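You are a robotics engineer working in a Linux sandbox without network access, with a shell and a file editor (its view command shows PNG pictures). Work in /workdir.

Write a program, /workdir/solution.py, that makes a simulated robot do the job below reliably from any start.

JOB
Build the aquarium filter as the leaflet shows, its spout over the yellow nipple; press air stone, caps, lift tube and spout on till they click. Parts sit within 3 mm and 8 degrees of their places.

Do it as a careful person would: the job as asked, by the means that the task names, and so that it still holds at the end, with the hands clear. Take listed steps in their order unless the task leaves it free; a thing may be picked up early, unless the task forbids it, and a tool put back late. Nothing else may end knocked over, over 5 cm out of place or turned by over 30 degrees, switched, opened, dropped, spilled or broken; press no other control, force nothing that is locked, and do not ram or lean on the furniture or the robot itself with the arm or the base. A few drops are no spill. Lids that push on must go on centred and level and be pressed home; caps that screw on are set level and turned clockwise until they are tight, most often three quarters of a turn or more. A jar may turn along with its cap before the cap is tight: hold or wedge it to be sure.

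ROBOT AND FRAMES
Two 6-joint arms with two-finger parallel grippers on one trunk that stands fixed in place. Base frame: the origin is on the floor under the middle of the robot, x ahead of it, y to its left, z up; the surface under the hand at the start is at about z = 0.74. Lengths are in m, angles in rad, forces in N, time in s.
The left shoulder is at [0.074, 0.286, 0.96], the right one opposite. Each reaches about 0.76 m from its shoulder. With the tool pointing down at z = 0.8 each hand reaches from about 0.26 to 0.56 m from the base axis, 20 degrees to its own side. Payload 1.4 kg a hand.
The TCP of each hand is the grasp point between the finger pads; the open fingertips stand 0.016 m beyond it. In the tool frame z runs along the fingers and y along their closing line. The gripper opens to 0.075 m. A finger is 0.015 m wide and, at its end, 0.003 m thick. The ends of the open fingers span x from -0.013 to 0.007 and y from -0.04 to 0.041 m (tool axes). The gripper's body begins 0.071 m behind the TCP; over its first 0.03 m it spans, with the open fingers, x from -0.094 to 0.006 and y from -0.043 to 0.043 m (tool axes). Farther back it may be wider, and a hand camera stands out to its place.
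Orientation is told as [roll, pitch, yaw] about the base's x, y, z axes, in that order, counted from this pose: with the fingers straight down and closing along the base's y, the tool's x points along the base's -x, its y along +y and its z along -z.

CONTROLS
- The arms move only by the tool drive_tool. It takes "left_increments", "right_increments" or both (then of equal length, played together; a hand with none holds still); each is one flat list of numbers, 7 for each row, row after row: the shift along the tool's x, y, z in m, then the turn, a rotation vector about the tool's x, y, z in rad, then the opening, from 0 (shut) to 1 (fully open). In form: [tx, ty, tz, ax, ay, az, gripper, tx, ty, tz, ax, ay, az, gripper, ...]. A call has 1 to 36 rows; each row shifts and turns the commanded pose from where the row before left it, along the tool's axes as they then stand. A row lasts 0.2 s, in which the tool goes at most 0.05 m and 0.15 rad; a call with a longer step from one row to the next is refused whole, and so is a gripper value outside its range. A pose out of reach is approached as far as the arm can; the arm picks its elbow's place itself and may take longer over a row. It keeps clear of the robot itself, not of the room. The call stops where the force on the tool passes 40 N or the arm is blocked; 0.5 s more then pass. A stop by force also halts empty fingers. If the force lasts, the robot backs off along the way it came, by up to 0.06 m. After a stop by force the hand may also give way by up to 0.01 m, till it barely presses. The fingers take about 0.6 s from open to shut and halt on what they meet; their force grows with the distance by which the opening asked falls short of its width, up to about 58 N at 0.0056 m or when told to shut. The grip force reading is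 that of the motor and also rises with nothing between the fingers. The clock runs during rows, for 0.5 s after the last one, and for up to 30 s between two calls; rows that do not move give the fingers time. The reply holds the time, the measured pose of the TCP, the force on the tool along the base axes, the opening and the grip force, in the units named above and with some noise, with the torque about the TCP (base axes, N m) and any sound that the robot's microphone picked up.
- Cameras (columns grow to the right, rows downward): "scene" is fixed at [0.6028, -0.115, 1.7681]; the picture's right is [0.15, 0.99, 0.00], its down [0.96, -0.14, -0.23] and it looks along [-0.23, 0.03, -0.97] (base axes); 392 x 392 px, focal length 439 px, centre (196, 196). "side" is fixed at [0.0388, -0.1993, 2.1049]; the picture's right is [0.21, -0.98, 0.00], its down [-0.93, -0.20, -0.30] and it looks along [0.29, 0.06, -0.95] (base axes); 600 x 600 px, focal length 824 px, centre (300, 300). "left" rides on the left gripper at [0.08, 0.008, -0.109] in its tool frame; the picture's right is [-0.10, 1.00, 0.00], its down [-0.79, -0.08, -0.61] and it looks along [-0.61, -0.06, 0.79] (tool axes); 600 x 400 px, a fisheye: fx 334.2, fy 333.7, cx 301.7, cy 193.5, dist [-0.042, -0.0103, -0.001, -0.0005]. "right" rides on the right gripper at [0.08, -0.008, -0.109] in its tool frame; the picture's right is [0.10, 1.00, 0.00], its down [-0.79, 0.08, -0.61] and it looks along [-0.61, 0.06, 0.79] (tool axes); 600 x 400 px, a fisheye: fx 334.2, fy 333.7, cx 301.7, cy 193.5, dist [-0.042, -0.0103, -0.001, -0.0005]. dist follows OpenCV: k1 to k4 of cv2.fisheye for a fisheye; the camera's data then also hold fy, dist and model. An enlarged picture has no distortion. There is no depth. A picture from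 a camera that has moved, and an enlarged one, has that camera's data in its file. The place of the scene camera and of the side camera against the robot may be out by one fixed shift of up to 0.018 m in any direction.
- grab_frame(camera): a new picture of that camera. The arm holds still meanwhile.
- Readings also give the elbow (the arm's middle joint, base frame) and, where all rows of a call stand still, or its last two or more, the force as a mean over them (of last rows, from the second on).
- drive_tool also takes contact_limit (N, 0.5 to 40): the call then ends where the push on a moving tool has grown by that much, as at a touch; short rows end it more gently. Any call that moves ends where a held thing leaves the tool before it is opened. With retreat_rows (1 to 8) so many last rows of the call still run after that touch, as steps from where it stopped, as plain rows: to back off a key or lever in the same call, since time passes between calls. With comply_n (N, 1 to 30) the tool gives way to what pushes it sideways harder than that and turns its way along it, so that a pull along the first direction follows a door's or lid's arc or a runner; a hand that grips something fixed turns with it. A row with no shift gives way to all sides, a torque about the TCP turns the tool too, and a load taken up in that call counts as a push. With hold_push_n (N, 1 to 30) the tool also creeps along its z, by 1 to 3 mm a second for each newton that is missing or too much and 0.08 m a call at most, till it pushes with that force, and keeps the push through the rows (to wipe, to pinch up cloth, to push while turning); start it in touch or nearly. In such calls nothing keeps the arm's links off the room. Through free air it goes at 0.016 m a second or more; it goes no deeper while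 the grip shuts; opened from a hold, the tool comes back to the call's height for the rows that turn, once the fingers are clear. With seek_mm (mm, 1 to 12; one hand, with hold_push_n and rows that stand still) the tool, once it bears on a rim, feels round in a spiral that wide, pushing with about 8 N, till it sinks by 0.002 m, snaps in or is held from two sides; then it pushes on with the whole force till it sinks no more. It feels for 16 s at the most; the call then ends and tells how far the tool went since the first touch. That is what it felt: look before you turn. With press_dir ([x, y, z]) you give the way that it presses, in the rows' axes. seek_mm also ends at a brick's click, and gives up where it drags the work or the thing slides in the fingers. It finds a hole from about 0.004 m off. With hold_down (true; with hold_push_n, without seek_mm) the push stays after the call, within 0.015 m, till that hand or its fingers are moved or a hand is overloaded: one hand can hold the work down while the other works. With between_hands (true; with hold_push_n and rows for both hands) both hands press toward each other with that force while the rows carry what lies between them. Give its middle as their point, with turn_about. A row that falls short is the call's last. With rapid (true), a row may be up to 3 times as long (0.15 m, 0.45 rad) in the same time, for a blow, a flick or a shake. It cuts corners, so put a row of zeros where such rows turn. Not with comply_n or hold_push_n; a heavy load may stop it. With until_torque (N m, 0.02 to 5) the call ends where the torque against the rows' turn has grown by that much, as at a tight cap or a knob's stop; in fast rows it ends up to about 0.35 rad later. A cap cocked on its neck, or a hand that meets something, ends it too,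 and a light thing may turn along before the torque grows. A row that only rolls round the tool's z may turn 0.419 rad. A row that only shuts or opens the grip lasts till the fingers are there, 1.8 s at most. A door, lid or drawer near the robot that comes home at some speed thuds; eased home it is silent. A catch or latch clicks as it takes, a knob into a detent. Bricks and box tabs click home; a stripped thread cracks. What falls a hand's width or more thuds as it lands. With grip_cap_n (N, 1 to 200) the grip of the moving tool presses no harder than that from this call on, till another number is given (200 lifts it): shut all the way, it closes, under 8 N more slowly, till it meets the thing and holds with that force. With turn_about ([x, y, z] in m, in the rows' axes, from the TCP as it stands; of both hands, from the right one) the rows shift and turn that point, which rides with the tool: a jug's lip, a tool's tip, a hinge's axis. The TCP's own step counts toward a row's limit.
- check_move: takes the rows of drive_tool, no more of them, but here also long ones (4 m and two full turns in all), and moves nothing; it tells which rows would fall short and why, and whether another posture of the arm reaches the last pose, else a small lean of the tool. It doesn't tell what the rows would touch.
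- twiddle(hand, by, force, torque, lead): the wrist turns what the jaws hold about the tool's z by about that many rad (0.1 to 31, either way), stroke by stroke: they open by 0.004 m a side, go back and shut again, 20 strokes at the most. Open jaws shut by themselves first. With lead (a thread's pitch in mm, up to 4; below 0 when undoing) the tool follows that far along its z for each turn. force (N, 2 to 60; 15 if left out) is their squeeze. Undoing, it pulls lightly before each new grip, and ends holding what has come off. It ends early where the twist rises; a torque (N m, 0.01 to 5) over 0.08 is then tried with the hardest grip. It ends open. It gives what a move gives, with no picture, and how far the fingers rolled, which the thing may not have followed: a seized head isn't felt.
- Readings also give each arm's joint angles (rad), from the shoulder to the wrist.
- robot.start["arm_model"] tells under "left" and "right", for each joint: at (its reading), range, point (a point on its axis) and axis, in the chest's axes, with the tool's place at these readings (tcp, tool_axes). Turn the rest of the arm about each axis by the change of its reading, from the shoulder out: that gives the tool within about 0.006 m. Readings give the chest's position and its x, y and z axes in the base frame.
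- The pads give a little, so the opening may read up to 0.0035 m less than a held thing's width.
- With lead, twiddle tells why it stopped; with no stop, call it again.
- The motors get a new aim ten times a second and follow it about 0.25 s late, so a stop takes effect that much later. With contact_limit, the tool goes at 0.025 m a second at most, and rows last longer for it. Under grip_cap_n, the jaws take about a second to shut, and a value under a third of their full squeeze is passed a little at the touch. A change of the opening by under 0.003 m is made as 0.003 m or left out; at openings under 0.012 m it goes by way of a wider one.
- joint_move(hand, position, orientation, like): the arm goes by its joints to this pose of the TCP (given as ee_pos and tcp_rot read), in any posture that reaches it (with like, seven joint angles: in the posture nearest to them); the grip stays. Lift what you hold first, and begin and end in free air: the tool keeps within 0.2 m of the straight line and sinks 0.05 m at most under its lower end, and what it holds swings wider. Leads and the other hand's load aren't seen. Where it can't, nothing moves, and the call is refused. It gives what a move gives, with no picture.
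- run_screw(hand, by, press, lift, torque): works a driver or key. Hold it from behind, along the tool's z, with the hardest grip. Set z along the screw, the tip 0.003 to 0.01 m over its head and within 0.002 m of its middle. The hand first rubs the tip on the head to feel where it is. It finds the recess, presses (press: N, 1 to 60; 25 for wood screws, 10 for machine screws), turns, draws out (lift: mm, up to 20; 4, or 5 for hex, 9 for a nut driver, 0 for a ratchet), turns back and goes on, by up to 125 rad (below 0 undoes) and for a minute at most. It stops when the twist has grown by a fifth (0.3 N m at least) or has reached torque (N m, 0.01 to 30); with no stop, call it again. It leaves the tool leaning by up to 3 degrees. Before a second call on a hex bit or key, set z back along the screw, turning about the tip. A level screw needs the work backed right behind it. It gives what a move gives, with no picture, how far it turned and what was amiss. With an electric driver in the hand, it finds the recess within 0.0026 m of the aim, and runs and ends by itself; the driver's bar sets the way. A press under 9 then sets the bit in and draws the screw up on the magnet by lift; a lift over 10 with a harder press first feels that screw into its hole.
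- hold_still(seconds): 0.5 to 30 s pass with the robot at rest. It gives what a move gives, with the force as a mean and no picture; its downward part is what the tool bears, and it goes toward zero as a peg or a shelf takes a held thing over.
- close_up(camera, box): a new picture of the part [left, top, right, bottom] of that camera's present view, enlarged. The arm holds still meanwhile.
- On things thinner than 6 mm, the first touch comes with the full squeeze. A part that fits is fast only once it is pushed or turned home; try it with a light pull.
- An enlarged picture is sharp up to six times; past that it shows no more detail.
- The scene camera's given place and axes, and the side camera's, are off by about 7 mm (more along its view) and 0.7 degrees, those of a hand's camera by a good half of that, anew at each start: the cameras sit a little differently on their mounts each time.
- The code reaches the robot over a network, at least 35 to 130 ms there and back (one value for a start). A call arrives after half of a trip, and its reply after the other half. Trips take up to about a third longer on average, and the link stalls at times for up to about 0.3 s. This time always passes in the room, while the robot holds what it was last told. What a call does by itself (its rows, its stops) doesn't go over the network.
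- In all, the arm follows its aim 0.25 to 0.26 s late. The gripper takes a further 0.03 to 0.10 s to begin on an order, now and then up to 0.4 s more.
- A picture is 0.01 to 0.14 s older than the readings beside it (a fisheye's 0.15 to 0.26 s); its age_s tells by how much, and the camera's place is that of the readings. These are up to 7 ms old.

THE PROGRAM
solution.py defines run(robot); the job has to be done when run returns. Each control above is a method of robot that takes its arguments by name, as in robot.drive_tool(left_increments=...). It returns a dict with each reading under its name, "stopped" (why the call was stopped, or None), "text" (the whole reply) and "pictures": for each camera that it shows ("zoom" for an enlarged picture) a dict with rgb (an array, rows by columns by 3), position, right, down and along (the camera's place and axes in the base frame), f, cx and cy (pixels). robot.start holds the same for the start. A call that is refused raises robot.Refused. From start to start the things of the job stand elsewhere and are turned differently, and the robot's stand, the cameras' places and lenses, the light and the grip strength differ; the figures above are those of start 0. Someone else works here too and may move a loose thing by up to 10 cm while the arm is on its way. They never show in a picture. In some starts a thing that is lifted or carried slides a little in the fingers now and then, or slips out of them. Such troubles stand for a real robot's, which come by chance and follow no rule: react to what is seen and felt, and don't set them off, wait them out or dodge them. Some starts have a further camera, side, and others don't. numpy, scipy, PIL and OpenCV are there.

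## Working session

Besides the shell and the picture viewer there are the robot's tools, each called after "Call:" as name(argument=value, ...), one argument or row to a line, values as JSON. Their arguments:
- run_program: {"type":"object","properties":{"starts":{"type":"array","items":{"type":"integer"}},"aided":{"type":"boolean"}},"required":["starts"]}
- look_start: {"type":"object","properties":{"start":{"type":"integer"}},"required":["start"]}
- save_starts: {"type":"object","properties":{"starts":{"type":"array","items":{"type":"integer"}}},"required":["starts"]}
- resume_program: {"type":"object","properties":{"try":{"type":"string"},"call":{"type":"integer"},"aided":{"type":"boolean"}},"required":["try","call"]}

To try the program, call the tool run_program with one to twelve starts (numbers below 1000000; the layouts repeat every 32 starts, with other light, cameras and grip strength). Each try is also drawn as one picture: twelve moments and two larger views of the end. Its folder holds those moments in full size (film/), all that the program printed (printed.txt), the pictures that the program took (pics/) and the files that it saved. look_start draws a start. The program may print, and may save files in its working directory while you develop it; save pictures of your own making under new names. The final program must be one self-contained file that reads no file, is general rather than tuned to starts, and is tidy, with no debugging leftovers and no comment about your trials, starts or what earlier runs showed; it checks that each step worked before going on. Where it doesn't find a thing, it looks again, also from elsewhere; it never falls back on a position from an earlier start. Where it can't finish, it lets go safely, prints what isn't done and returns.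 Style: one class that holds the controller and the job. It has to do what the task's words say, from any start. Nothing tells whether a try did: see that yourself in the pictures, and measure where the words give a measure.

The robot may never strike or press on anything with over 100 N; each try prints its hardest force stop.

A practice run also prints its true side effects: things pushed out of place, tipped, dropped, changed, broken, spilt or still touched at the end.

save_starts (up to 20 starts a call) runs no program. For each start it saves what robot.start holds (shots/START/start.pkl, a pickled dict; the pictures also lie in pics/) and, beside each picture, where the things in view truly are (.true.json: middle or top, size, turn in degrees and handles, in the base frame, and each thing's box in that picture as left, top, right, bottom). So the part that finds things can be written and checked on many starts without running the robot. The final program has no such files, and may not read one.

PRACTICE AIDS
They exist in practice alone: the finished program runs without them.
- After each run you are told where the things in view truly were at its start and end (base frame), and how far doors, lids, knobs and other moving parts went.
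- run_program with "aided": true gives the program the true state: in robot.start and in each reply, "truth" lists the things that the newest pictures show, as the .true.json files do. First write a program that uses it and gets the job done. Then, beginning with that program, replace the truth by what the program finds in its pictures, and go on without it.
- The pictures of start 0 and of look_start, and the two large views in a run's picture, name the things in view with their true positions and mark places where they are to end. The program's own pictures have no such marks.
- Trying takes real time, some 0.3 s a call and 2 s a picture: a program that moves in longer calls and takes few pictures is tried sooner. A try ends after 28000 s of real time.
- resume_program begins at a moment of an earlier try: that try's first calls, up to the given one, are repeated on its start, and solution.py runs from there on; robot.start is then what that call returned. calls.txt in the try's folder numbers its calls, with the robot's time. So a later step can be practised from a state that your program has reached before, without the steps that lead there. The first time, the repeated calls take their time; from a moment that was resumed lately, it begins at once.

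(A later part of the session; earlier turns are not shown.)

```bash
cd /workdir && cat src/30_parts.py src/35_job.py
```

```text
# ---------------------------------------------------------------- the parts

GREEN, BLUE, BLACK, YELLOW, CREAM, SKY, WHITE, CLEAR, GREY = range(9)
POST_SPACING, POST_TOP, PLATE_TOP = 60 * MM, 139 * MM, 21.3 * MM


def lathe(colour, profile, pose=np.eye(4), core=(0, 0)):
    """A turned body from its (radius, height) profile in mm; a core spreads it into a slab."""
    return Record(colour=colour, profile=np.array(profile) * MM, pose=pose,
                  core=np.array(core) * MM)


def bead(colour, radius, height):
    return lathe(colour, [(10.6, 0), (radius - 2, 0), (radius, 2), (radius, height - 2),
                          (radius - 2, height), (10.6, height), (8.6, height - 2), (8.6, 2)])


def post(side):
    return lathe(GREY, [(0, 21.3), (8, 21.3), (8, 134.3), (5.2, 139), (0, 139)],
                 shift(0, side * POST_SPACING, 0))


# Each part stands as it is built in, with its origin at its foot; nipple and nozzle point to -x.
SHAPES = {
    'base': [lathe(BLACK, [(0, 0), (24, 0), (25, 1), (25, 20.3), (24, 21.3), (0, 21.3)],
                   core=(15, 70)),
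             post(1), post(-1),
             lathe(BLACK, [(0, 21.3), (10.5, 21.3), (10.5, 31.9), (9.1, 33.3), (2.1, 33.3),
                           (2.1, 42.4), (0, 42.4)]),
             lathe(YELLOW, [(0, 21.3), (7, 21.3), (7, 25.3), (3, 25.3), (3, 36), (1.8, 37.2),
                            (0, 37.2)], shift(-30 * MM, 0, 0))],
    'air stone': [lathe(WHITE, [(3.3, 0), (7, 0), (7, 10.5), (2.3, 10.5), (2.3, 1)]),
                  lathe(SKY, [(0, 10.5), (7.1, 10.5), (7.1, 26.7), (5.3, 28.5), (0, 28.5)])],
    'cup': [lathe(GREEN, [(8.6, 0), (28, 0), (28, 35.5), (25, 35.5), (25, 4), (8.6, 4)])],
    'ring': [bead(CREAM, 23, 25)],
    'lid': [lathe(GREEN, [(8.6, 0), (24, 0), (24, 6), (28, 6), (28, 13.5), (8.6, 13.5)])],
    'black sponge': [bead(BLACK, 28, 35)],
    'blue sponge': [bead(BLUE, 28, 25)],
    'cap': [lathe(BLACK, [(8.3, 0), (13.2, 0), (13.2, 11.2), (11, 16.7), (0, 16.7), (0, 13),
                          (8.3, 13)])],
    'lift tube': [lathe(GREEN, [(12.3, 0), (16.8, 0), (16.8, 11.8), (10.8, 11.8), (10.8, 1.5)]),
                  lathe(CLEAR, [(11.5, 11.8), (12.5, 11.8), (12.5, 145), (11.5, 145)])],
    'spout': [lathe(GREEN, [(14.4, 0), (16.2, 0), (16.2, 34.2), (10.8, 42), (0, 42), (0, 14),
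                            (12.9, 14), (12.9, 1.5)]),
              lathe(GREEN, [(8, 10), (10.4, 10), (10.4, 35.8), (8, 35.8)],
                    frame(ry(-np.pi / 2), (0, 0, 26 * MM)))],
}


def round_about(body, radius, step):
    """Directions round a lathe body, about a step apart, and the centre that each starts from."""
    count = int(min(max(2 * np.pi * radius / step, 8), 120))
    angles = (np.arange(count) + 0.5) * 2 * np.pi / count
    ways = np.column_stack([np.cos(angles), np.sin(angles)])
    centres = np.sign(ways) * body.core
    if body.core.any():
        for way in np.array([(1, 0), (-1, 0), (0, 1), (0, -1)]):
            along = way[::-1] * body.core
            spread = np.linspace(-1, 1, int(min(max(2 * norm(along) / step, 2), 60)))[:, None]
            ways = np.vstack([ways, way + 0 * spread])
            centres = np.vstack([centres, way * body.core + spread * along])
    return ways, centres


def surface(shape, step):
    """Points all over a shape."""
    points = []
    for body in shape:
        for a, b in zip(body.profile, np.roll(body.profile, -1, 0)):
            for radius, z in np.linspace(a, b, int(norm(b - a) / step) + 1, endpoint=False):
                ways, centres = round_about(body, radius, step)
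                ring = np.column_stack([centres + radius * ways, np.full(len(ways), z)])
                points.append(moved(body.pose, ring))
    return np.vstack(points)


def lathe_hides(body, points, eye):
    """Which of the points a lathe body hides from the eye, all in the body's frame."""
    ray = eye - points
    if body.core.any():
        high = np.append(body.core + 0.85 * body.profile[:, 0].max(), body.profile[:, 1].max() - MM)
        a, b = (high * (-1, -1, 0) - points) / ray, (high - points) / ray
        return np.maximum(np.minimum(a, b).max(1), 0) < np.maximum(a, b).min(1)
    radius, z = body.profile.T
    grow, rise = (np.roll(body.profile, -1, 0) - body.profile).T
    climb = np.where(abs(ray[:, 2:]) < 1e-7, 1e-7, ray[:, 2:])
    t0, t1 = (z - points[:, 2:]) / climb, np.where(abs(rise) < 1e-6, 1e-6, rise) / climb
    x0, y0 = points[:, :1] + t0 * ray[:, :1], points[:, 1:2] + t0 * ray[:, 1:2]
    x1, y1 = t1 * ray[:, :1], t1 * ray[:, 1:2]
    a = x1 * x1 + y1 * y1 - grow * grow + 1e-18
    b = x0 * x1 + y0 * y1 - radius * grow
    square = b * b - a * (x0 * x0 + y0 * y0 - radius * radius)
    root = np.sqrt(np.maximum(square, 0))
    hit = np.zeros(square.shape, bool)
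    for s in ((-b - root) / a, (-b + root) / a):
        hit |= (square > 0) & (abs(s - 0.5) <= 0.5) & (abs(t0 + s * t1 - 0.5) < 0.5)
    return hit.any(1)


def shape_hides(shape, pose, points, eye):
    hidden = np.zeros(len(points), bool)
    for body in shape:
        back = inverse(pose @ body.pose)
        local, origin = moved(back, points), moved(back, eye)
        low, high = body.profile.min(0), body.profile.max(0)
        middle = (low[1] + high[1]) / 2 * UP - origin
        ahead = (local - origin) @ middle / norm(local - origin, axis=1)
        size = np.hypot(high[0] + norm(body.core), (high[1] - low[1]) / 2)
        near = ~hidden & (middle @ middle - ahead ** 2 < size ** 2)
        if near.any():
            hidden[near] = lathe_hides(body, local[near], origin)
    return hidden


EDGE_POINT = np.dtype([('at', float, 3), ('along', float, 3), ('out', float, 3),
                       ('outline', bool), ('colour', int)])


def edge_points(body, centres, ways, radius, z, along, normal, outline):
    edges = np.zeros(len(ways), EDGE_POINT)
    edges['at'][:, :2], edges['at'][:, 2] = centres + radius * ways, z
    edges['out'][:, :2], edges['out'][:, 2] = normal[0] * ways, normal[1]
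    edges['along'], edges['outline'], edges['colour'] = along, outline, body.colour
    return edges


def lathe_edges(body, eye, step):
    """The rims and the flanks of a lathe body that face the eye."""
    eye = moved(inverse(body.pose), eye)
    sides = np.roll(body.profile, -1, 0) - body.profile
    normals = sides[:, ::-1] * (1, -1) / norm(sides, axis=1)[:, None]
    found = []
    for i, (radius, z) in enumerate(body.profile):
        before, after = normals[i - 1], normals[i]
        if radius > 0:
            ways, centres = round_about(body, radius, step)
            outward = ((eye[:2] - centres) * ways).sum(1) - radius
            first, second = (n[0] * outward + n[1] * (eye[2] - z) > 0 for n in (before, after))
            keep = first | second if sides[i - 1] @ after > 0 else first & second
            along = ways[keep] @ np.array([[0, 1, 0], [-1, 0, 0]])
            found.append(edge_points(body, centres[keep], ways[keep], radius, z, along,
                                     (before + after) / norm(before + after),
                                     (first != second)[keep]))
        count = int(min(norm(sides[i]) / step + 0.6, 50))
        if after[0] > 0.1 and count and not body.core.any():
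            graze = (radius - after[1] / after[0] * (eye[2] - z)) / (norm(eye[:2]) + 1e-9)
            line = body.profile[i] + np.outer((np.arange(count) + 0.5) / count, sides[i])
            for sign in (1, -1) if abs(graze) < 1 else ():
                way = rz(np.arctan2(eye[1], eye[0]) + sign * np.arccos(graze))[:2, 0]
                found.append(edge_points(body, 0, np.tile(way, (count, 1)), line[:, :1], line[:, 1],
                                         np.append(-after[1] * way, after[0]), after, True))
    return moved_edges(body.pose, np.concatenate(found, dtype=EDGE_POINT))


def moved_edges(pose, edges):
    edges = edges.copy()
    edges['at'] = moved(pose, edges['at'])
    for field in ('along', 'out'):
        edges[field] = edges[field] @ pose[:3, :3].T
    return edges


def shape_edges(shape, eye, step):
    """The edges of a shape that it does not hide itself, in its own frame."""
    edges = np.concatenate([lathe_edges(body, eye, step) for body in shape], dtype=EDGE_POINT)
    edges = edges[~shape_hides(shape, np.eye(4), edges['at'] + 0.2 * MM * edges['out'], eye)]
    across = np.cross(edges['at'] - eye, edges['along'])
    sign = np.where((across * edges['out']).sum(1) < 0, -1, 1)
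    edges['out'] = across * (sign / (norm(across, axis=1) + 1e-12))[:, None]
    return edges


# ---------------------------------------------------------------- the leaflet's steps

def step_of(count, seat, entry, holds, squeeze, clicks=False):
    """In mm: the height of the part's foot when seated and when it first meets what it goes
    on, and the (height, width) pairs at which it can be held."""
    return Record(count=count, seat=seat * MM, entry=entry * MM, holds=np.array(holds) * MM,
                  squeeze=squeeze, clicks=clicks)


STEPS = {
    'air stone': step_of(1, 34.8, 42.4, [(20, 14)], 30, clicks=True),
    'cup': step_of(2, 21.6, 139, [(26, 56)], 20),
    'ring': step_of(2, 25.6, 139, [(17, 46)], 20),
    'lid': step_of(2, 51.6, 139, [(10, 56)], 20),
    'black sponge': step_of(2, 65.6, 139, [(23, 56)], None),
    'blue sponge': step_of(2, 100.6, 139, [(15, 56)], None),
    'cap': step_of(2, 127.6, 139, [(8.5, 26.4)], 30, clicks=True),
    'lift tube': step_of(1, 21.6, 63.3, [(128, 25), (100, 25), (65, 25), (30, 25)], 40,
                         clicks=True),
    'spout': step_of(1, 152.6, 166.6, [(26, 32.4)], 40, clicks=True),
}
SKIN = {kind: surface(shape, 6 * MM) for kind, shape in SHAPES.items()}
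HEIGHT = {kind: skin[:, 2].max() for kind, skin in SKIN.items()}

# The room that the leaflet's stand takes behind the filter's base.
LEAFLET = np.array([(x, y, z) for x, z in ((0.157, 0), (0.311, 0.267), (0.325, 0.267), (0.325, 0))
                    for y in (-0.21, 0.21)])
SPINS = np.array([frame(rz(angle)) for angle in np.radians(np.arange(0, 360, 15))])
HOVER = 0.045
FULL_PRESS = 34
GRIP_DEPTHS = {0: 0.0, 6: 0.15, 10: 0.4, 12.5: 0.8}


def grips_of(kind):
    """The ways to hold a part: the tool's pose in the part's frame, the width and a cost.

    A round part may be spun about its axis in any of them; the spout's nozzle fixes the spin.
    """
    holds = [(shift(0, 0, height), width, 0.5 * i)
             for i, (height, width) in enumerate(STEPS[kind].holds)]
    if kind == 'spout':
        middle, width, _ = holds[0]
        holds = [(middle @ frame(rz(angle)), width, 0) for angle in (0, 0.5, -0.5, np.pi)]
        holds += [(middle @ frame(rz(angle), (-9.8 * MM, 0, 0)), 52 * MM, 0.3)
                  for angle in (np.pi / 2, -np.pi / 2)]
    ways = [(hold @ frame(ry(tilt) @ FINGERS_DOWN), width, cost) for hold, width, cost in holds
            for tilt in np.radians(np.arange(-145, 146, 10))]
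    if kind in ('air stone', 'spout'):
        ends = frame(rx(np.pi / 2), (0, 0, HEIGHT[kind] / 2))
        ways += [(spin @ ends, HEIGHT[kind], 1) for spin in SPINS[:None if kind == 'spout' else 1]]
    return [grip_of(kind, pose @ shift(0, 0, -depth * MM), width, cost + extra)
            for pose, width, cost in ways for depth, extra in GRIP_DEPTHS.items()]


def grip_of(kind, pose, width, cost=0.0):
    gape = min(width + 18 * MM, WIDEST)
    return Record(poses=pose[None] if kind == 'spout' else SPINS @ pose, width=width, cost=cost,
                  gape=gape, corners=np.vstack(gripper_corners(gape)))


def hand_room(hand, q, tool, opening, world):
    """The least distance of a hand and its forearm from the obstacles, up to 3 cm."""
    local = moved(inverse(tool), world.points)
    near = (abs(local - (0.005, 0, -0.092)) - world.pads[:, None] < (0.13, 0.09, 0.14)).all(1)
    gaps = np.minimum(finger_distance(opening, local[near]), body_distance(local[near]))
    room = (gaps - world.pads[near]).min(initial=0.03)
    joints = chain(hand, q)[2]
    tall = world.points[:, 2] + world.pads > joints[2:5, 2].min() - 0.08
    for a, b in zip(joints[2:4], joints[3:5]):
        gaps = segment_distance(a, b, world.points[tall]) - world.pads[tall] - 0.05
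        room = gaps.min(initial=room)
    return room


def part_room(kind, pose, world):
    """The least distance of the cylinder round a part from the obstacles."""
    local = moved(inverse(pose), world.points)
    aside = norm(local[:, :2], axis=1) - norm(SKIN[kind][:, :2], axis=1).max()
    beyond = abs(local[:, 2] - HEIGHT[kind] / 2) - HEIGHT[kind] / 2
    return (np.maximum(aside, beyond) - world.pads).min()


def free_height(tool, corners):
    """How far the lowest of a tool's corners is above the table; for one pose or for many."""
    return (tool[..., 2, :3] @ corners.T).min(-1) + tool[..., 2, 3] - TABLE


def strain(q):
    """How awkward a posture is; infinite where the arm cannot take it."""
    room = joint_room(q)
    cost = 0.06 / np.maximum(room, 0.01) + 0.15 * q[..., 4] ** 2 + 0.08 * q[..., 5] ** 2
    return np.where(room > 0.03, cost + 4 * np.maximum(1.1 - q[..., 2], 0) ** 2, np.inf)


def press_limit(hand, q, point):
    """The hardest downward push at a point for which the command can still lead the joints."""
    lead = -point_jacobian(hand, q, point)[2] / STIFFNESS
    room = np.where(lead > 0, JOINT_HIGH - q, q - JOINT_LOW)
    return min(FULL_PRESS, 0.6 / norm(lead @ chain(hand, q)[1]), *(room / (abs(lead) + 1e-6)))


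def move_floors(sites):
    """Each hand and grip with the least that it can cost at the sites, the cheapest first."""
    own = np.array([grip.cost for grip in GRIPS[sites[0].kind]])
    return sorted((floor, hand, index) for hand in SIDE
                  for index, floor in enumerate(own + sum(site.least[hand] for site in sites)))


def rests_of(kind):
    """The ways in which a part can rest, each with the number of its turns worth telling apart."""
    turns = {'base': 48, 'spout': 24}.get(kind, 1)
    ways = [(np.eye(3), turns)]
    if kind in ('air stone', 'cup', 'lid', 'cap', 'spout'):
        ways.append((ry(np.pi), turns))
    if kind == 'spout':
        ways += [(ry(np.pi / 2) @ rz(side * (np.pi / 2 + 0.175)), 24) for side in (1, -1)]
    elif kind == 'lift tube':
        ways.append((ry(np.pi / 2 + 0.032), 90))
    elif kind not in ('base', 'lid'):
        ways.append((ry(np.pi / 2), 16))
    return [(frame(turn, (TABLE - (SKIN[kind] @ turn[2]).min()) * UP
                   - (1, 1, 0) * turn[:, 2] * HEIGHT[kind] / 2), count) for turn, count in ways]


def rest_poses(kind, place):
    """The poses in which a part may be put down at a place, to be taken anew."""
    return [frame(rz(angle), place * (1, 1, 0)) @ rest for rest, count in RESTS[kind]
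            if abs(rest[2, 2]) < 0.5 or rest[2, 2] > 0 and kind not in ('air stone', 'lift tube')
            for angle in np.arange(min(count, 8)) * np.pi / 4]


GRIPS = {kind: grips_of(kind) for kind in STEPS}
RESTS = {kind: rests_of(kind) for kind in SHAPES}


# Where a hand looks from: x, y (to its own side), height, heading, forward tilt and side lean.
SURVEY = [(0.28, 0.24, 0.28, -0.2, -0.1, 0.0), (0.46, 0.30, 0.25, -0.4, 0.5, 0.3),
          (0.48, 0.32, 0.20, -1.7, 0.1, 0.4), (0.40, 0.18, 0.24, -1.3, 0.4, -0.1),
          (0.38, 0.08, 0.23, 0.7, 0.1, -0.2), (0.30, 0.04, 0.24, -0.4, 0.3, 0.0),
          (0.28, 0.20, 0.14, -0.3, 0.6, -0.2)]
```

```bash
cd /workdir && cat src/40_vision.py src/50_estimate.py src/55_look.py
```

```text
# ---------------------------------------------------------------- pictures

# Each colour's range of log(green / red), log(blue / green) and brightness, with the table as
# white, and how softly each of the three ends.
PALETTE = np.float32([
    [(0.28, -0.62, -9.0), (9.0, -0.09, 9.0), (0.14, 0.07, 1.0)],
    [(0.30, 0.35, -9.0), (9.0, 9.0, 9.0), (0.15, 0.10, 1.0)],
    [(-0.14, -0.20, -9.0), (0.38, 0.24, 0.45), (0.10, 0.08, 0.25)],
    [(-0.35, -9.0, 0.25), (-0.05, -0.70, 9.0), (0.06, 0.30, 0.10)],
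    [(-0.12, -0.28, 0.30), (0.00, -0.025, 9.0), (0.04, 0.03, 0.20)],
    [(0.15, 0.10, 0.30), (1.10, 0.36, 9.0), (0.12, 0.08, 0.15)],
    [(-0.08, -0.07, 0.40), (0.10, 0.07, 9.0), (0.06, 0.05, 0.20)],
    [(0.09, -0.20, 0.42), (0.40, -0.015, 9.0), (0.06, 0.04, 0.20)],
    [(-0.05, -0.08, -9.0), (0.50, 0.22, 0.60), (0.08, 0.06, 0.25)]])
GOOD_MATCH = 0.4
CELL = 3 * MM
GROUND = np.stack(np.broadcast_arrays(np.arange(0.15, 0.9, CELL)[:, None],
                                      np.arange(-0.62, 0.62, CELL), TABLE), -1)


def make_view(picture):
    u, _, v = np.linalg.svd(np.column_stack([picture['right'], picture['down'], picture['along']]))
    return Record(rgb=np.float32(picture['rgb']), pose=frame(u @ v, picture['position']),
                  focal=np.array([picture['f'], picture.get('fy', picture['f'])], float),
                  centre=np.array([picture['cx'], picture['cy']]) - 0.5, lens=picture.get('dist'))


def bent(lens, angle):
    s = angle * angle
    return angle * (1 + s * (lens[0] + s * (lens[1] + s * (lens[2] + s * lens[3]))))


def project(view, points):
    """Pixels of points that are given in the camera's frame."""
    if view.lens is None:
        return points[..., :2] / np.maximum(points[..., 2:], MM) * view.focal + view.centre
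    radius = norm(points[..., :2], axis=-1, keepdims=True) + 1e-12
    angle = np.minimum(np.arctan2(radius, points[..., 2:]), 1.5)
    return points[..., :2] * bent(view.lens, angle) / radius * view.focal + view.centre


def pixels_of(view, points):
    return project(view, moved(inverse(view.pose), points))


def ground_point(view, pixels, height):
    """Where the rays of pixels come down to a height over the table."""
    flat = (pixels - view.centre) / view.focal
    radius = norm(flat, axis=-1, keepdims=True) + 1e-12
    angles = np.linspace(0, 1.5, 200)
    angle = (np.arctan(radius) if view.lens is None
             else np.interp(radius, bent(view.lens, angles), angles))
    ray = np.concatenate([flat / radius * np.sin(angle), np.cos(angle)], -1) @ view.pose[:3, :3].T
    drop = np.minimum(ray[..., 2:], -0.01)
    return view.pose[:3, 3] + ray * (TABLE + height - view.pose[2, 3]) / drop


def in_picture(view, pixels, margin=4):
    size = np.array(view.rgb.shape[1::-1])
    return ((pixels > margin) & (pixels < size - 1 - margin)).all(-1)


def sample(image, pixels):
    return cv2.remap(image, np.float32(pixels), None, cv2.INTER_LINEAR,
                     borderMode=cv2.BORDER_REPLICATE)


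def edge_lines(view, seen, edges):
    """Pixels and outward normals of edge points, for their part's pose in the camera's frame."""
    points = moved(seen, edges['at'])
    pixels = project(view, points)
    along, out = (project(view, points + 1e-4 * edges[field] @ seen[:3, :3].T) - pixels
                  for field in ('along', 'out'))
    normals = along[:, ::-1] * (1, -1) / (norm(along, axis=1)[:, None] + 1e-12)
    return pixels, normals * np.where((normals * out).sum(1) < 0, -1, 1)[:, None]


def cross_sections(image, pixels, normals, reach):
    """The colours along each normal, from -reach to reach pixels."""
    lines = pixels[:, None] + np.arange(-reach, reach + 1.0)[:, None] * normals[:, None]
    aside = (normals[:, ::-1] * (1.2, -1.2))[:, None]
    return (sample(image, lines - aside) + sample(image, lines) + sample(image, lines + aside)) / 3


def table_colour(view):
    """The commonest pale colour where the table should be."""
    pixels = pixels_of(view, GROUND[40:160:2, 90:-90:2])
    colours = sample(view.rgb, pixels)[in_picture(view, pixels)] + 1
    pale = colours[colours.min(1) > 0.68 * colours.max(1)]
    pale = pale[pale.mean(1) > 0.65 * np.percentile(pale.mean(1), 90)]
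    return np.median(pale, 0) - 1


def colour_traits(rgb):
    soft = cv2.GaussianBlur(rgb, (0, 0), 0.9)
    red, green, blue = cv2.split(soft + 0.1)
    return cv2.merge([np.log(green / red), np.log(blue / green), soft.max(2)])


def likeness(traits, colours):
    """How well traits suit colours, from 0 to 1."""
    low, high, soft = np.moveaxis(PALETTE[colours], -2, 0)
    inside = np.minimum(traits - low, high - traits) / soft
    least = np.minimum(np.minimum(inside[..., 0], inside[..., 1]), inside[..., 2])
    return np.clip(least + 0.5, 0, 1)


def outline_scores(view, poses, edges, gap, most=90):
    """How well the picture shows the outline at each of the poses, to within the gap."""
    edges = edges[edges['outline']]
    edges = edges[::len(edges) // most + 1]
    seen = np.float32(inverse(view.pose) @ poses)
    inner, outer = (project(view, np.float32(edges['at'] + side * gap * edges['out'])
                            @ seen[:, :3, :3].transpose(0, 2, 1) + seen[:, None, :3, 3])
                    for side in (-1, 1))
    contrast = np.minimum(norm(sample(view.rgb, inner) - sample(view.rgb, outer), axis=2) / 0.3, 1)
    within, beyond = (likeness(sample(view.traits, pixels), edges['colour'])
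                      for pixels in (inner, outer))
    return ((0.1 + 0.9 * within) * contrast * (1 - 0.6 * beyond)).mean(1)


def nearest_edges(view, edges, pixels, normals, width):
    """For each edge point: how far off the picture's edge is, how clear, and its colour's fit."""
    reach = int(2 * width + 3)
    colours = cross_sections(view.rgb, pixels, normals, reach)
    change = norm(gaussian_filter1d(colours, 0.9, axis=1, order=1, mode='nearest'), axis=2)
    before, here, after = change[:, :-2], change[:, 1:-1], change[:, 2:]
    peak = (here > before) & (here >= after)
    offset = np.arange(1 - reach, reach) + np.where(
        peak, (before - after) / (2 * (before - 2 * here + after) - 1e-9), 0)
    grain = 0.012 + 0.02 * colours[:, 1:-1].mean(2)
    clear = peak * (here ** 2 / (here ** 2 + grain ** 2)) ** 2 * np.exp(-(offset / width) ** 2 / 2)
    inner = pixels[:, None] + (offset[..., None] - 2.2) * normals[:, None]
    suits = likeness(sample(view.traits, inner), edges['colour'][:, None])
    best = np.arange(len(edges)), (clear * (0.25 + suits)).argmax(1)
    return offset[best], clear[best], suits[best]


def fit_edges(view, pose, edges, hold, doubt):
    """Moves a part's pose, on a tether, till its edges lie on the picture's.

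    The fit tells what the edges alone say: gain @ twist = want, for a twist of the pose 'seen'.
    """
    start = seen = inverse(view.pose) @ pose
    scale = view.focal[0] / norm(moved(seen, edges['at'].mean(0)))
    fine = max(1.0, 0.25 * MM * scale)
    for width in [*np.geomspace(max(doubt * scale, 1.5 * fine), fine, 7), fine, fine]:
        pixels, normals = edge_lines(view, seen, edges)
        offset, clear, suits = nearest_edges(view, edges, pixels, normals, width)
        nearby = project(view, moved(seen, edges['at'] + 1e-5 * np.eye(3)[:, None]))
        pull = ((nearby - pixels) * normals).sum(2).T / 1e-5
        slope = np.column_stack([pull, np.cross(edges['at'], pull), edges['outline']])
        weight = clear * (0.3 + 0.7 * suits) * np.where(edges['outline'], 1, 0.4) / width ** 2
        normal, right = slope.T @ (weight[:, None] * slope), slope.T @ (weight * offset)
        halo = normal[:6, 6] / (normal[6, 6] + 0.3 ** -2)
        normal, right = normal[:6, :6] - np.outer(halo, normal[6, :6]), right[:6] - halo * right[6]
        step = np.linalg.solve(normal + hold, right - hold @ untwist(inverse(start) @ seen))
        seen = seen @ twist(step)
    floor = np.linalg.inv(tether(np.eye(4), [0.1 * MM + 0.1 / scale] * 3 + [0.002] * 3,
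                                 edges['at'].mean(0)))
    soften = np.linalg.inv(np.eye(6) + normal @ floor)
    gain = np.linalg.cholesky(soften @ normal + 1e-3 * np.eye(6)).T
    want = np.linalg.solve(gain.T, soften @ (right - normal @ step))
    return Record(pose=view.pose @ seen, seen=seen, gain=gain, want=want, clear=clear, suits=suits,
                  match=(clear * (0.3 + 0.7 * suits))[edges['outline']].mean())


def confirms(view, thing):
    """Whether a view shows the thing just where the estimate has it."""
    fit = view.fits.get(id(thing))
    return bool(fit) and fit.match > GOOD_MATCH and fit.strain < 40


class FilterBuilder:
    """The controller and the job."""

    def __init__(self, robot):
        self.robot = robot
        self.values, self.sightings = np.zeros(0), []
        self.prior = self.posterior = Record(values=self.values, weight=np.zeros((0, 0)))
        self.errors = {
            camera: self.unknown(np.diag((ARM_SPREAD if camera in SIDE else CAMERA_SPREAD) ** -2))
            for camera in {*robot.start['pictures'], *SIDE}}
        self.fixed_cameras = sorted(set(self.errors) - set(SIDE))
        self.arms = {hand: Record(aim=read_joints(robot.start, hand), order=WIDEST, slack=None,
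                                  heading=np.zeros(6), push=0.0,
                                  lag=np.array([FRICTION_LAG, -FRICTION_LAG])) for hand in SIDE}
        self.cameras = {}
        self.things = []
        self.base = self.leaflet = None
        self.clicks = 0
        self.note(robot.start)

    # ------------------------------------------------------------ the estimate

    def unknown(self, weight):
        """Adds unknowns that are expected to be zero with this weight; returns their index."""
        zeros = np.zeros(len(weight))
        self.values = np.append(self.values, zeros)
        self.prior, self.posterior = (
            Record(values=np.append(known.values, zeros), weight=block_diag(known.weight, weight),
                   factor=None) for known in (self.prior, self.posterior))
        return np.arange(len(self.values) - len(weight), len(self.values))

    def arm_mount(self, hand):
        return shift(*ROOT[hand]) @ twist(self.values[self.errors[hand][:6]]) @ shift(*-ROOT[hand])

    def stance(self, hand):
        """What decides an arm's true pose just now."""
        arm = self.arms[hand]
        if arm.slack is None:
            arm.slack = self.unknown(np.eye(6) / (0.0012 + 0.01 * max(1 - arm.q[2], 0)) ** 2)
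        causes = error_causes(hand, arm.q, arm.heading, arm.push)
        return Record(hand=hand, q=arm.q + causes @ USUAL_ERRORS, values=None,
                      causes=np.hstack([causes, np.eye(6)]),
                      index=np.append(self.errors[hand][:30], arm.slack))

    def true_tool(self, stance):
        """The tool's true pose in a stance, and how it moves with each unknown."""
        if stance.values is not self.values:
            q = stance.q + stance.causes @ self.values[stance.index[6:]]
            tool, axes, points = chain(stance.hand, q)
            mount = self.arm_mount(stance.hand)
            joints = adjoint(mount) @ np.hstack([np.cross(points, axes), axes]).T
            root = adjoint(shift(*ROOT[stance.hand])) @ twist_slope(self.values[stance.index[:6]])
            stance.slope = np.hstack([root, joints @ stance.causes])
            stance.pose, stance.values = mount @ tool, self.values
        return stance.pose, stance.slope, stance.index

    def locate(self, link, carrier=None):
        """The pose of a camera or a part: in the room, on a hand in some stance, or on the base."""
        pose = link.pose @ twist(self.values[link.index])
        own = adjoint(link.pose) @ twist_slope(self.values[link.index])
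        if carrier is None:
            return pose, own, link.index
        outer, slope, index = (self.true_tool if hasattr(carrier, 'hand') else self.locate)(carrier)
        return outer @ pose, np.hstack([slope, adjoint(outer) @ own]), np.append(index, link.index)

    def relation(self, camera, part):
        """A part's pose in a camera's frame, and its own twist for each unknown that bears on it."""
        camera, camera_slope, camera_index = self.locate(*camera)
        part, part_slope, part_index = self.locate(*part)
        slope = adjoint(inverse(part)) @ np.hstack([part_slope, -camera_slope])
        return inverse(camera) @ part, slope, np.append(part_index, camera_index)

    def misfit(self, sighting):
        seen, slope, index = self.relation(sighting.camera, sighting.part)
        fit = sighting.fit
        return fit.want - fit.gain @ untwist(inverse(fit.seen) @ seen), fit.gain @ slope, index

    def uncertainty(self, view, thing):
        """The covariance of a thing's own twist, as seen from a view."""
        _, slope, index = self.relation((view.link, view.stance), self.anchor(thing))
        known = self.posterior
        known.factor = known.factor or cho_factor(known.weight, check_finite=False)
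        slopes = np.zeros((len(self.values), 6))
        np.add.at(slopes, index, slope.T)
        return slopes.T @ cho_solve(known.factor, slopes, check_finite=False)

    def solve(self, tolerances=(1e4, 300, 40, 15)):
        """Brings all unknowns into line with all sightings, discounting those that disagree."""
        for tolerance in tolerances:
            normal = self.prior.weight.copy()
            right = normal @ (self.prior.values - self.values)
            for sighting in self.sightings:
                miss, slope, index = self.misfit(sighting)
                weight = 1 / (1 + miss @ miss / tolerance)
                np.add.at(normal, np.ix_(index, index), weight * slope.T @ slope)
                np.add.at(right, index, weight * slope.T @ miss)
            factor = cho_factor(normal, check_finite=False)
            self.values = self.values + cho_solve(factor, right, check_finite=False)
            self.posterior = Record(values=self.values, weight=normal, factor=factor)

    def sum_up(self):
        """Folds the sightings so far into the prior, which keeps the solving quick."""
        self.prior, self.sightings = self.posterior, []

    def tool(self, hand):
        return self.true_tool(self.stance(hand))[0]

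    def anchor(self, thing):
        if thing.hand:
            return thing.link, self.stance(thing.hand)
        return thing.link, self.base.link if thing.built else None

    def pose(self, thing):
        return self.locate(*self.anchor(thing))[0]

    def expect(self, thing, pose, spread, hand=None, built=False):
        """From now on the thing is near this pose; in a hand, the spread is in the tool's axes."""
        if hand or built:
            pose = inverse(self.tool(hand) if hand else self.pose(self.base)) @ pose
        weight = tether(pose, spread, np.zeros(3) if hand else None)
        thing.link = Record(pose=pose, index=self.unknown(weight))
        thing.hand, thing.built = hand, built

    def add_thing(self, kind, pose):
        thing = Record(kind=kind)
        self.lay(thing, pose)
        self.things.append(thing)
        return thing

    def add_leaflet(self):
        corners = moved(self.pose(self.base), LEAFLET)
        face = np.linspace(np.linspace(*corners[:2], 30), np.linspace(*corners[2:4], 30), 40)
        foot = np.linspace(corners[:2], corners[6:], 20)
        self.leaflet = Record(planes=hull_planes(corners) - (0, 0, 0, 3 * MM),
                              points=np.vstack([*face, *foot]))

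    def lay(self, thing, pose, doubt=0.02):
        tilt = 0.002 if abs(pose[2, 2]) > 0.9 else 0.03
        self.expect(thing, pose, (doubt, doubt, 0.2 * MM + 0.02 * tilt, tilt, tilt, 8 * doubt))

    def others(self, thing):
        return [other for other in self.things if other is not thing]

    def held(self, hand):
        return next((thing for thing in self.things if thing.hand == hand), None)

    # ------------------------------------------------------------ looking

    def picture(self, camera, points=None):
        """A new view; it is enlarged round the points, if any are given. None if it misses them."""
        if camera in SIDE:
            self.arms[camera].slack = None
        if points is None:
            return self.prepared(camera, self.robot.grab_frame(camera=camera)['pictures'][camera])
        whole = self.cameras[camera]
        pose = self.locate(whole.link, self.stance(camera) if camera in SIDE else None)[0]
        pixels = project(whole, moved(inverse(pose), points))
        pixels = pixels[in_picture(whole, pixels, 0)]
        if len(pixels) < 0.3 * len(points):
            return None
        size = np.array(whole.rgb.shape[1::-1])
        span = int(max(1.1 * np.ptp(pixels, axis=0).max() + 16, size[0] / 6))
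        if span > 0.9 * size[1]:
            return self.picture(camera)
        corner = np.clip((pixels.min(0) + pixels.max(0) - span) / 2, 0, size - span).astype(int)
        reply = self.robot.close_up(camera=camera, box=np.append(corner, corner + span).tolist())
        return self.prepared(camera, reply['pictures']['zoom'])

    def mosaic(self, camera):
        """A fixed camera's view of the table, pieced together from enlarged pictures."""
        whole = self.picture(camera)
        pixels = pixels_of(whole, GROUND[::8, ::8].reshape(-1, 3))
        pixels = pixels[in_picture(whole, pixels, 0)]
        zoom = np.clip(1350 * norm(whole.pose[:3, 3] - GROUND.mean((0, 1))) / whole.focal[0], 1, 4)
        size = np.array(whole.rgb.shape[1::-1])
        span = int(size.min() / zoom)
        low = np.minimum(pixels.min(0), size - span).astype(int)
        high = np.maximum(pixels.max(0).astype(int), low + span)
        focal, centre = whole.focal[0] * zoom, (whole.centre + 0.5 - low) * zoom - 0.5
        rgb = np.zeros((*((high - low) * zoom).astype(int)[::-1], 3), np.float32)
        steps = [np.linspace(a, b - span, int(np.ceil((b - a - 6) / (span - 6)))).astype(int)
                 for a, b in zip(low, high)]
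        for corner in itertools.product(*steps):
            box = np.append(corner, np.add(corner, span)).tolist()
            tile = make_view(self.robot.close_up(camera=camera, box=box)['pictures']['zoom'])
            scale = focal / tile.focal
            cv2.warpAffine(tile.rgb, np.column_stack([np.diag(scale), centre - scale * tile.centre]),
                           rgb.shape[1::-1], rgb, cv2.INTER_LINEAR, cv2.BORDER_TRANSPARENT)
        right, down, along, position = tile.pose[:3].T
        return self.prepared(camera, dict(rgb=rgb, right=right, down=down, along=along, f=focal,
                                          position=position, cx=centre[0] + 0.5, cy=centre[1] + 0.5))

    def prepared(self, camera, picture):
        """A picture as a view: tied into the estimate, and with the table's colour as white."""
        view = make_view(picture)
        view.stance = self.stance(camera) if camera in SIDE else None
        first = self.cameras.setdefault(camera, view)
        if first is view:
            view.white = table_colour(view)
            view.mount = view.pose
            if camera in SIDE:
                view.mount = inverse(forward(camera, self.arms[camera].q)) @ view.pose
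        view.link = Record(pose=first.mount, index=self.errors[camera][-6:])
        self.aim_view(view)
        view.screens = [planes @ view.pose for hand in SIDE
                        for planes in self.arm_hulls(hand, hand == camera)]
        view.rgb /= first.white
        view.traits = colour_traits(view.rgb)
        return view

    def aim_view(self, view):
        view.pose = self.locate(view.link, view.stance)[0]

    def arm_hulls(self, hand, own):
        """The convex bodies by which an arm hides things from its own camera or from another."""
        arm, tool = self.arms[hand], self.tool(hand)
        pieces = [moved(tool, corners) for corners in gripper_corners(arm.opening)]
        if own:
            return [hull_planes(corners) - (0, 0, 0, 1.5 * MM) for corners in pieces[:7]]
        joints = chain(hand, arm.q)[2]
        cube = np.array(list(itertools.product((-0.035, 0.035), repeat=3)))
        pieces += [np.vstack([a + cube, b + cube]) for a, b in zip(joints[1:4], joints[2:5])]
        return [hull_planes(corners) - (0, 0, 0, 2 * MM) for corners in pieces]

    def in_sight(self, view, points, own=None):
        """Which points the view shows, past the robot, the leaflet and the other things."""
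        local, eye = moved(inverse(view.pose), points), view.pose[:3, 3]
        seen = in_picture(view, project(view, local)) & (local[:, 2] > 0.45 * norm(local, axis=1))
        if not seen.any():
            return seen
        for planes in view.screens:
            seen &= ~hull_hides(planes, local, np.zeros(3))
        if self.leaflet:
            seen &= ~hull_hides(self.leaflet.planes, points, eye)
        for thing in self.others(own):
            seen[seen] = ~shape_hides(SHAPES[thing.kind], self.pose(thing), points[seen], eye)
        return seen

    def edges_of(self, view, kind, pose, pixels=4):
        eye = moved(inverse(pose), view.pose[:3, 3])
        return shape_edges(SHAPES[kind], eye, pixels * norm(eye) / view.focal[0])

    def visible_edges(self, view, thing, pose):
        """A thing's edges that are in sight, and what share of its outline they make."""
        edges = self.edges_of(view, thing.kind, pose)
        seen = self.in_sight(view, moved(pose, edges['at'] + 0.3 * MM * edges['out']), thing)
        shown = seen[edges['outline']]
        return edges[seen], shown.mean() if shown.sum() >= 10 else 0.0

    def fit(self, view, thing, pose, covariance):
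        """Fits a thing to the view near a pose; None if too little of it is in sight."""
        edges, share = self.visible_edges(view, thing, pose)
        if share < 0.3 and edges['outline'].sum() < 70:
            return None
        covariance = 4 * covariance + np.diag([0.5 * MM] * 3 + [0.004] * 3) ** 2
        across = (view.pose[:3, :2].T @ pose[:3, :3]
                  @ np.hstack([np.eye(3), -skew(edges['at'].mean(0))]))
        doubt = min(np.sqrt(np.trace(across @ covariance @ across.T)), 0.016)
        if doubt > 3.5 * MM:
            step = max(1.2 * MM, doubt / 8)
            poses = nudged(pose, view.pose[:3, :2].T, doubt, step)
            scores = outline_scores(view, poses, edges, step)
            offset = (poses[scores.argmax()] - pose)[:3, 3] @ view.pose[:3, :2]
            pose = pose @ twist(covariance @ across.T
                                @ np.linalg.solve(across @ covariance @ across.T, offset))
        leash = tether(np.eye(4), [5 * MM] * 3 + [0.06] * 3, edges['at'].mean(0))
        fit = fit_edges(view, pose, edges, np.linalg.inv(covariance) + leash, min(doubt, 1.5 * MM))
        fit.share = share
        return fit

    def observe(self, view, things):
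        """Measures the things in a view and updates the estimate; the view keeps the fits."""
        self.sightings = [old for old in self.sightings if old.camera[0] is not view.link]
        view.fits, fresh = {}, []
        for thing in things:
            fit = self.fit(view, thing, self.pose(thing), self.uncertainty(view, thing))
            if fit:
                view.fits[id(thing)] = fit
                fresh.append(Record(camera=(view.link, view.stance), part=self.anchor(thing), fit=fit))
        self.sightings += [sighting for sighting in fresh if sighting.fit.match > GOOD_MATCH]
        self.solve()
        self.aim_view(view)
        for sighting in fresh:
            sighting.fit.strain = norm(self.misfit(sighting)[0]) ** 2

    def register(self, view):
        """Ties in a view whose camera may still be some degrees and centimetres off."""
        guess = view.pose
        edges = np.concatenate([moved_edges(self.pose(thing), self.visible_edges(
            view, thing, self.pose(thing))[0]) for thing in self.things], dtype=EDGE_POINT)
        if edges['outline'].sum() < 30:
            return
        for reach, step, gap in ((0.16, 0.02, 6 * MM), (0.02, 0.007, 3 * MM)):
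            pans = np.arange(-reach, reach + step / 2, step)
            turns = np.array([twist([0, 0, *turn]) for turn in itertools.product(
                (-step, 0, step), pans, pans, np.arange(-2, 3) * 2 * step)])
            scores = outline_scores(view, guess @ turns @ inverse(guess), edges, gap, 160)
            edges = moved_edges(guess @ turns[scores.argmax()] @ inverse(guess), edges)
            view.turn = turns[scores.argmax()] @ getattr(view, 'turn', np.eye(4))
        view.pose = guess @ inverse(view.turn)
        self.observe(view, self.things)
        self.observe(view, self.things)
```

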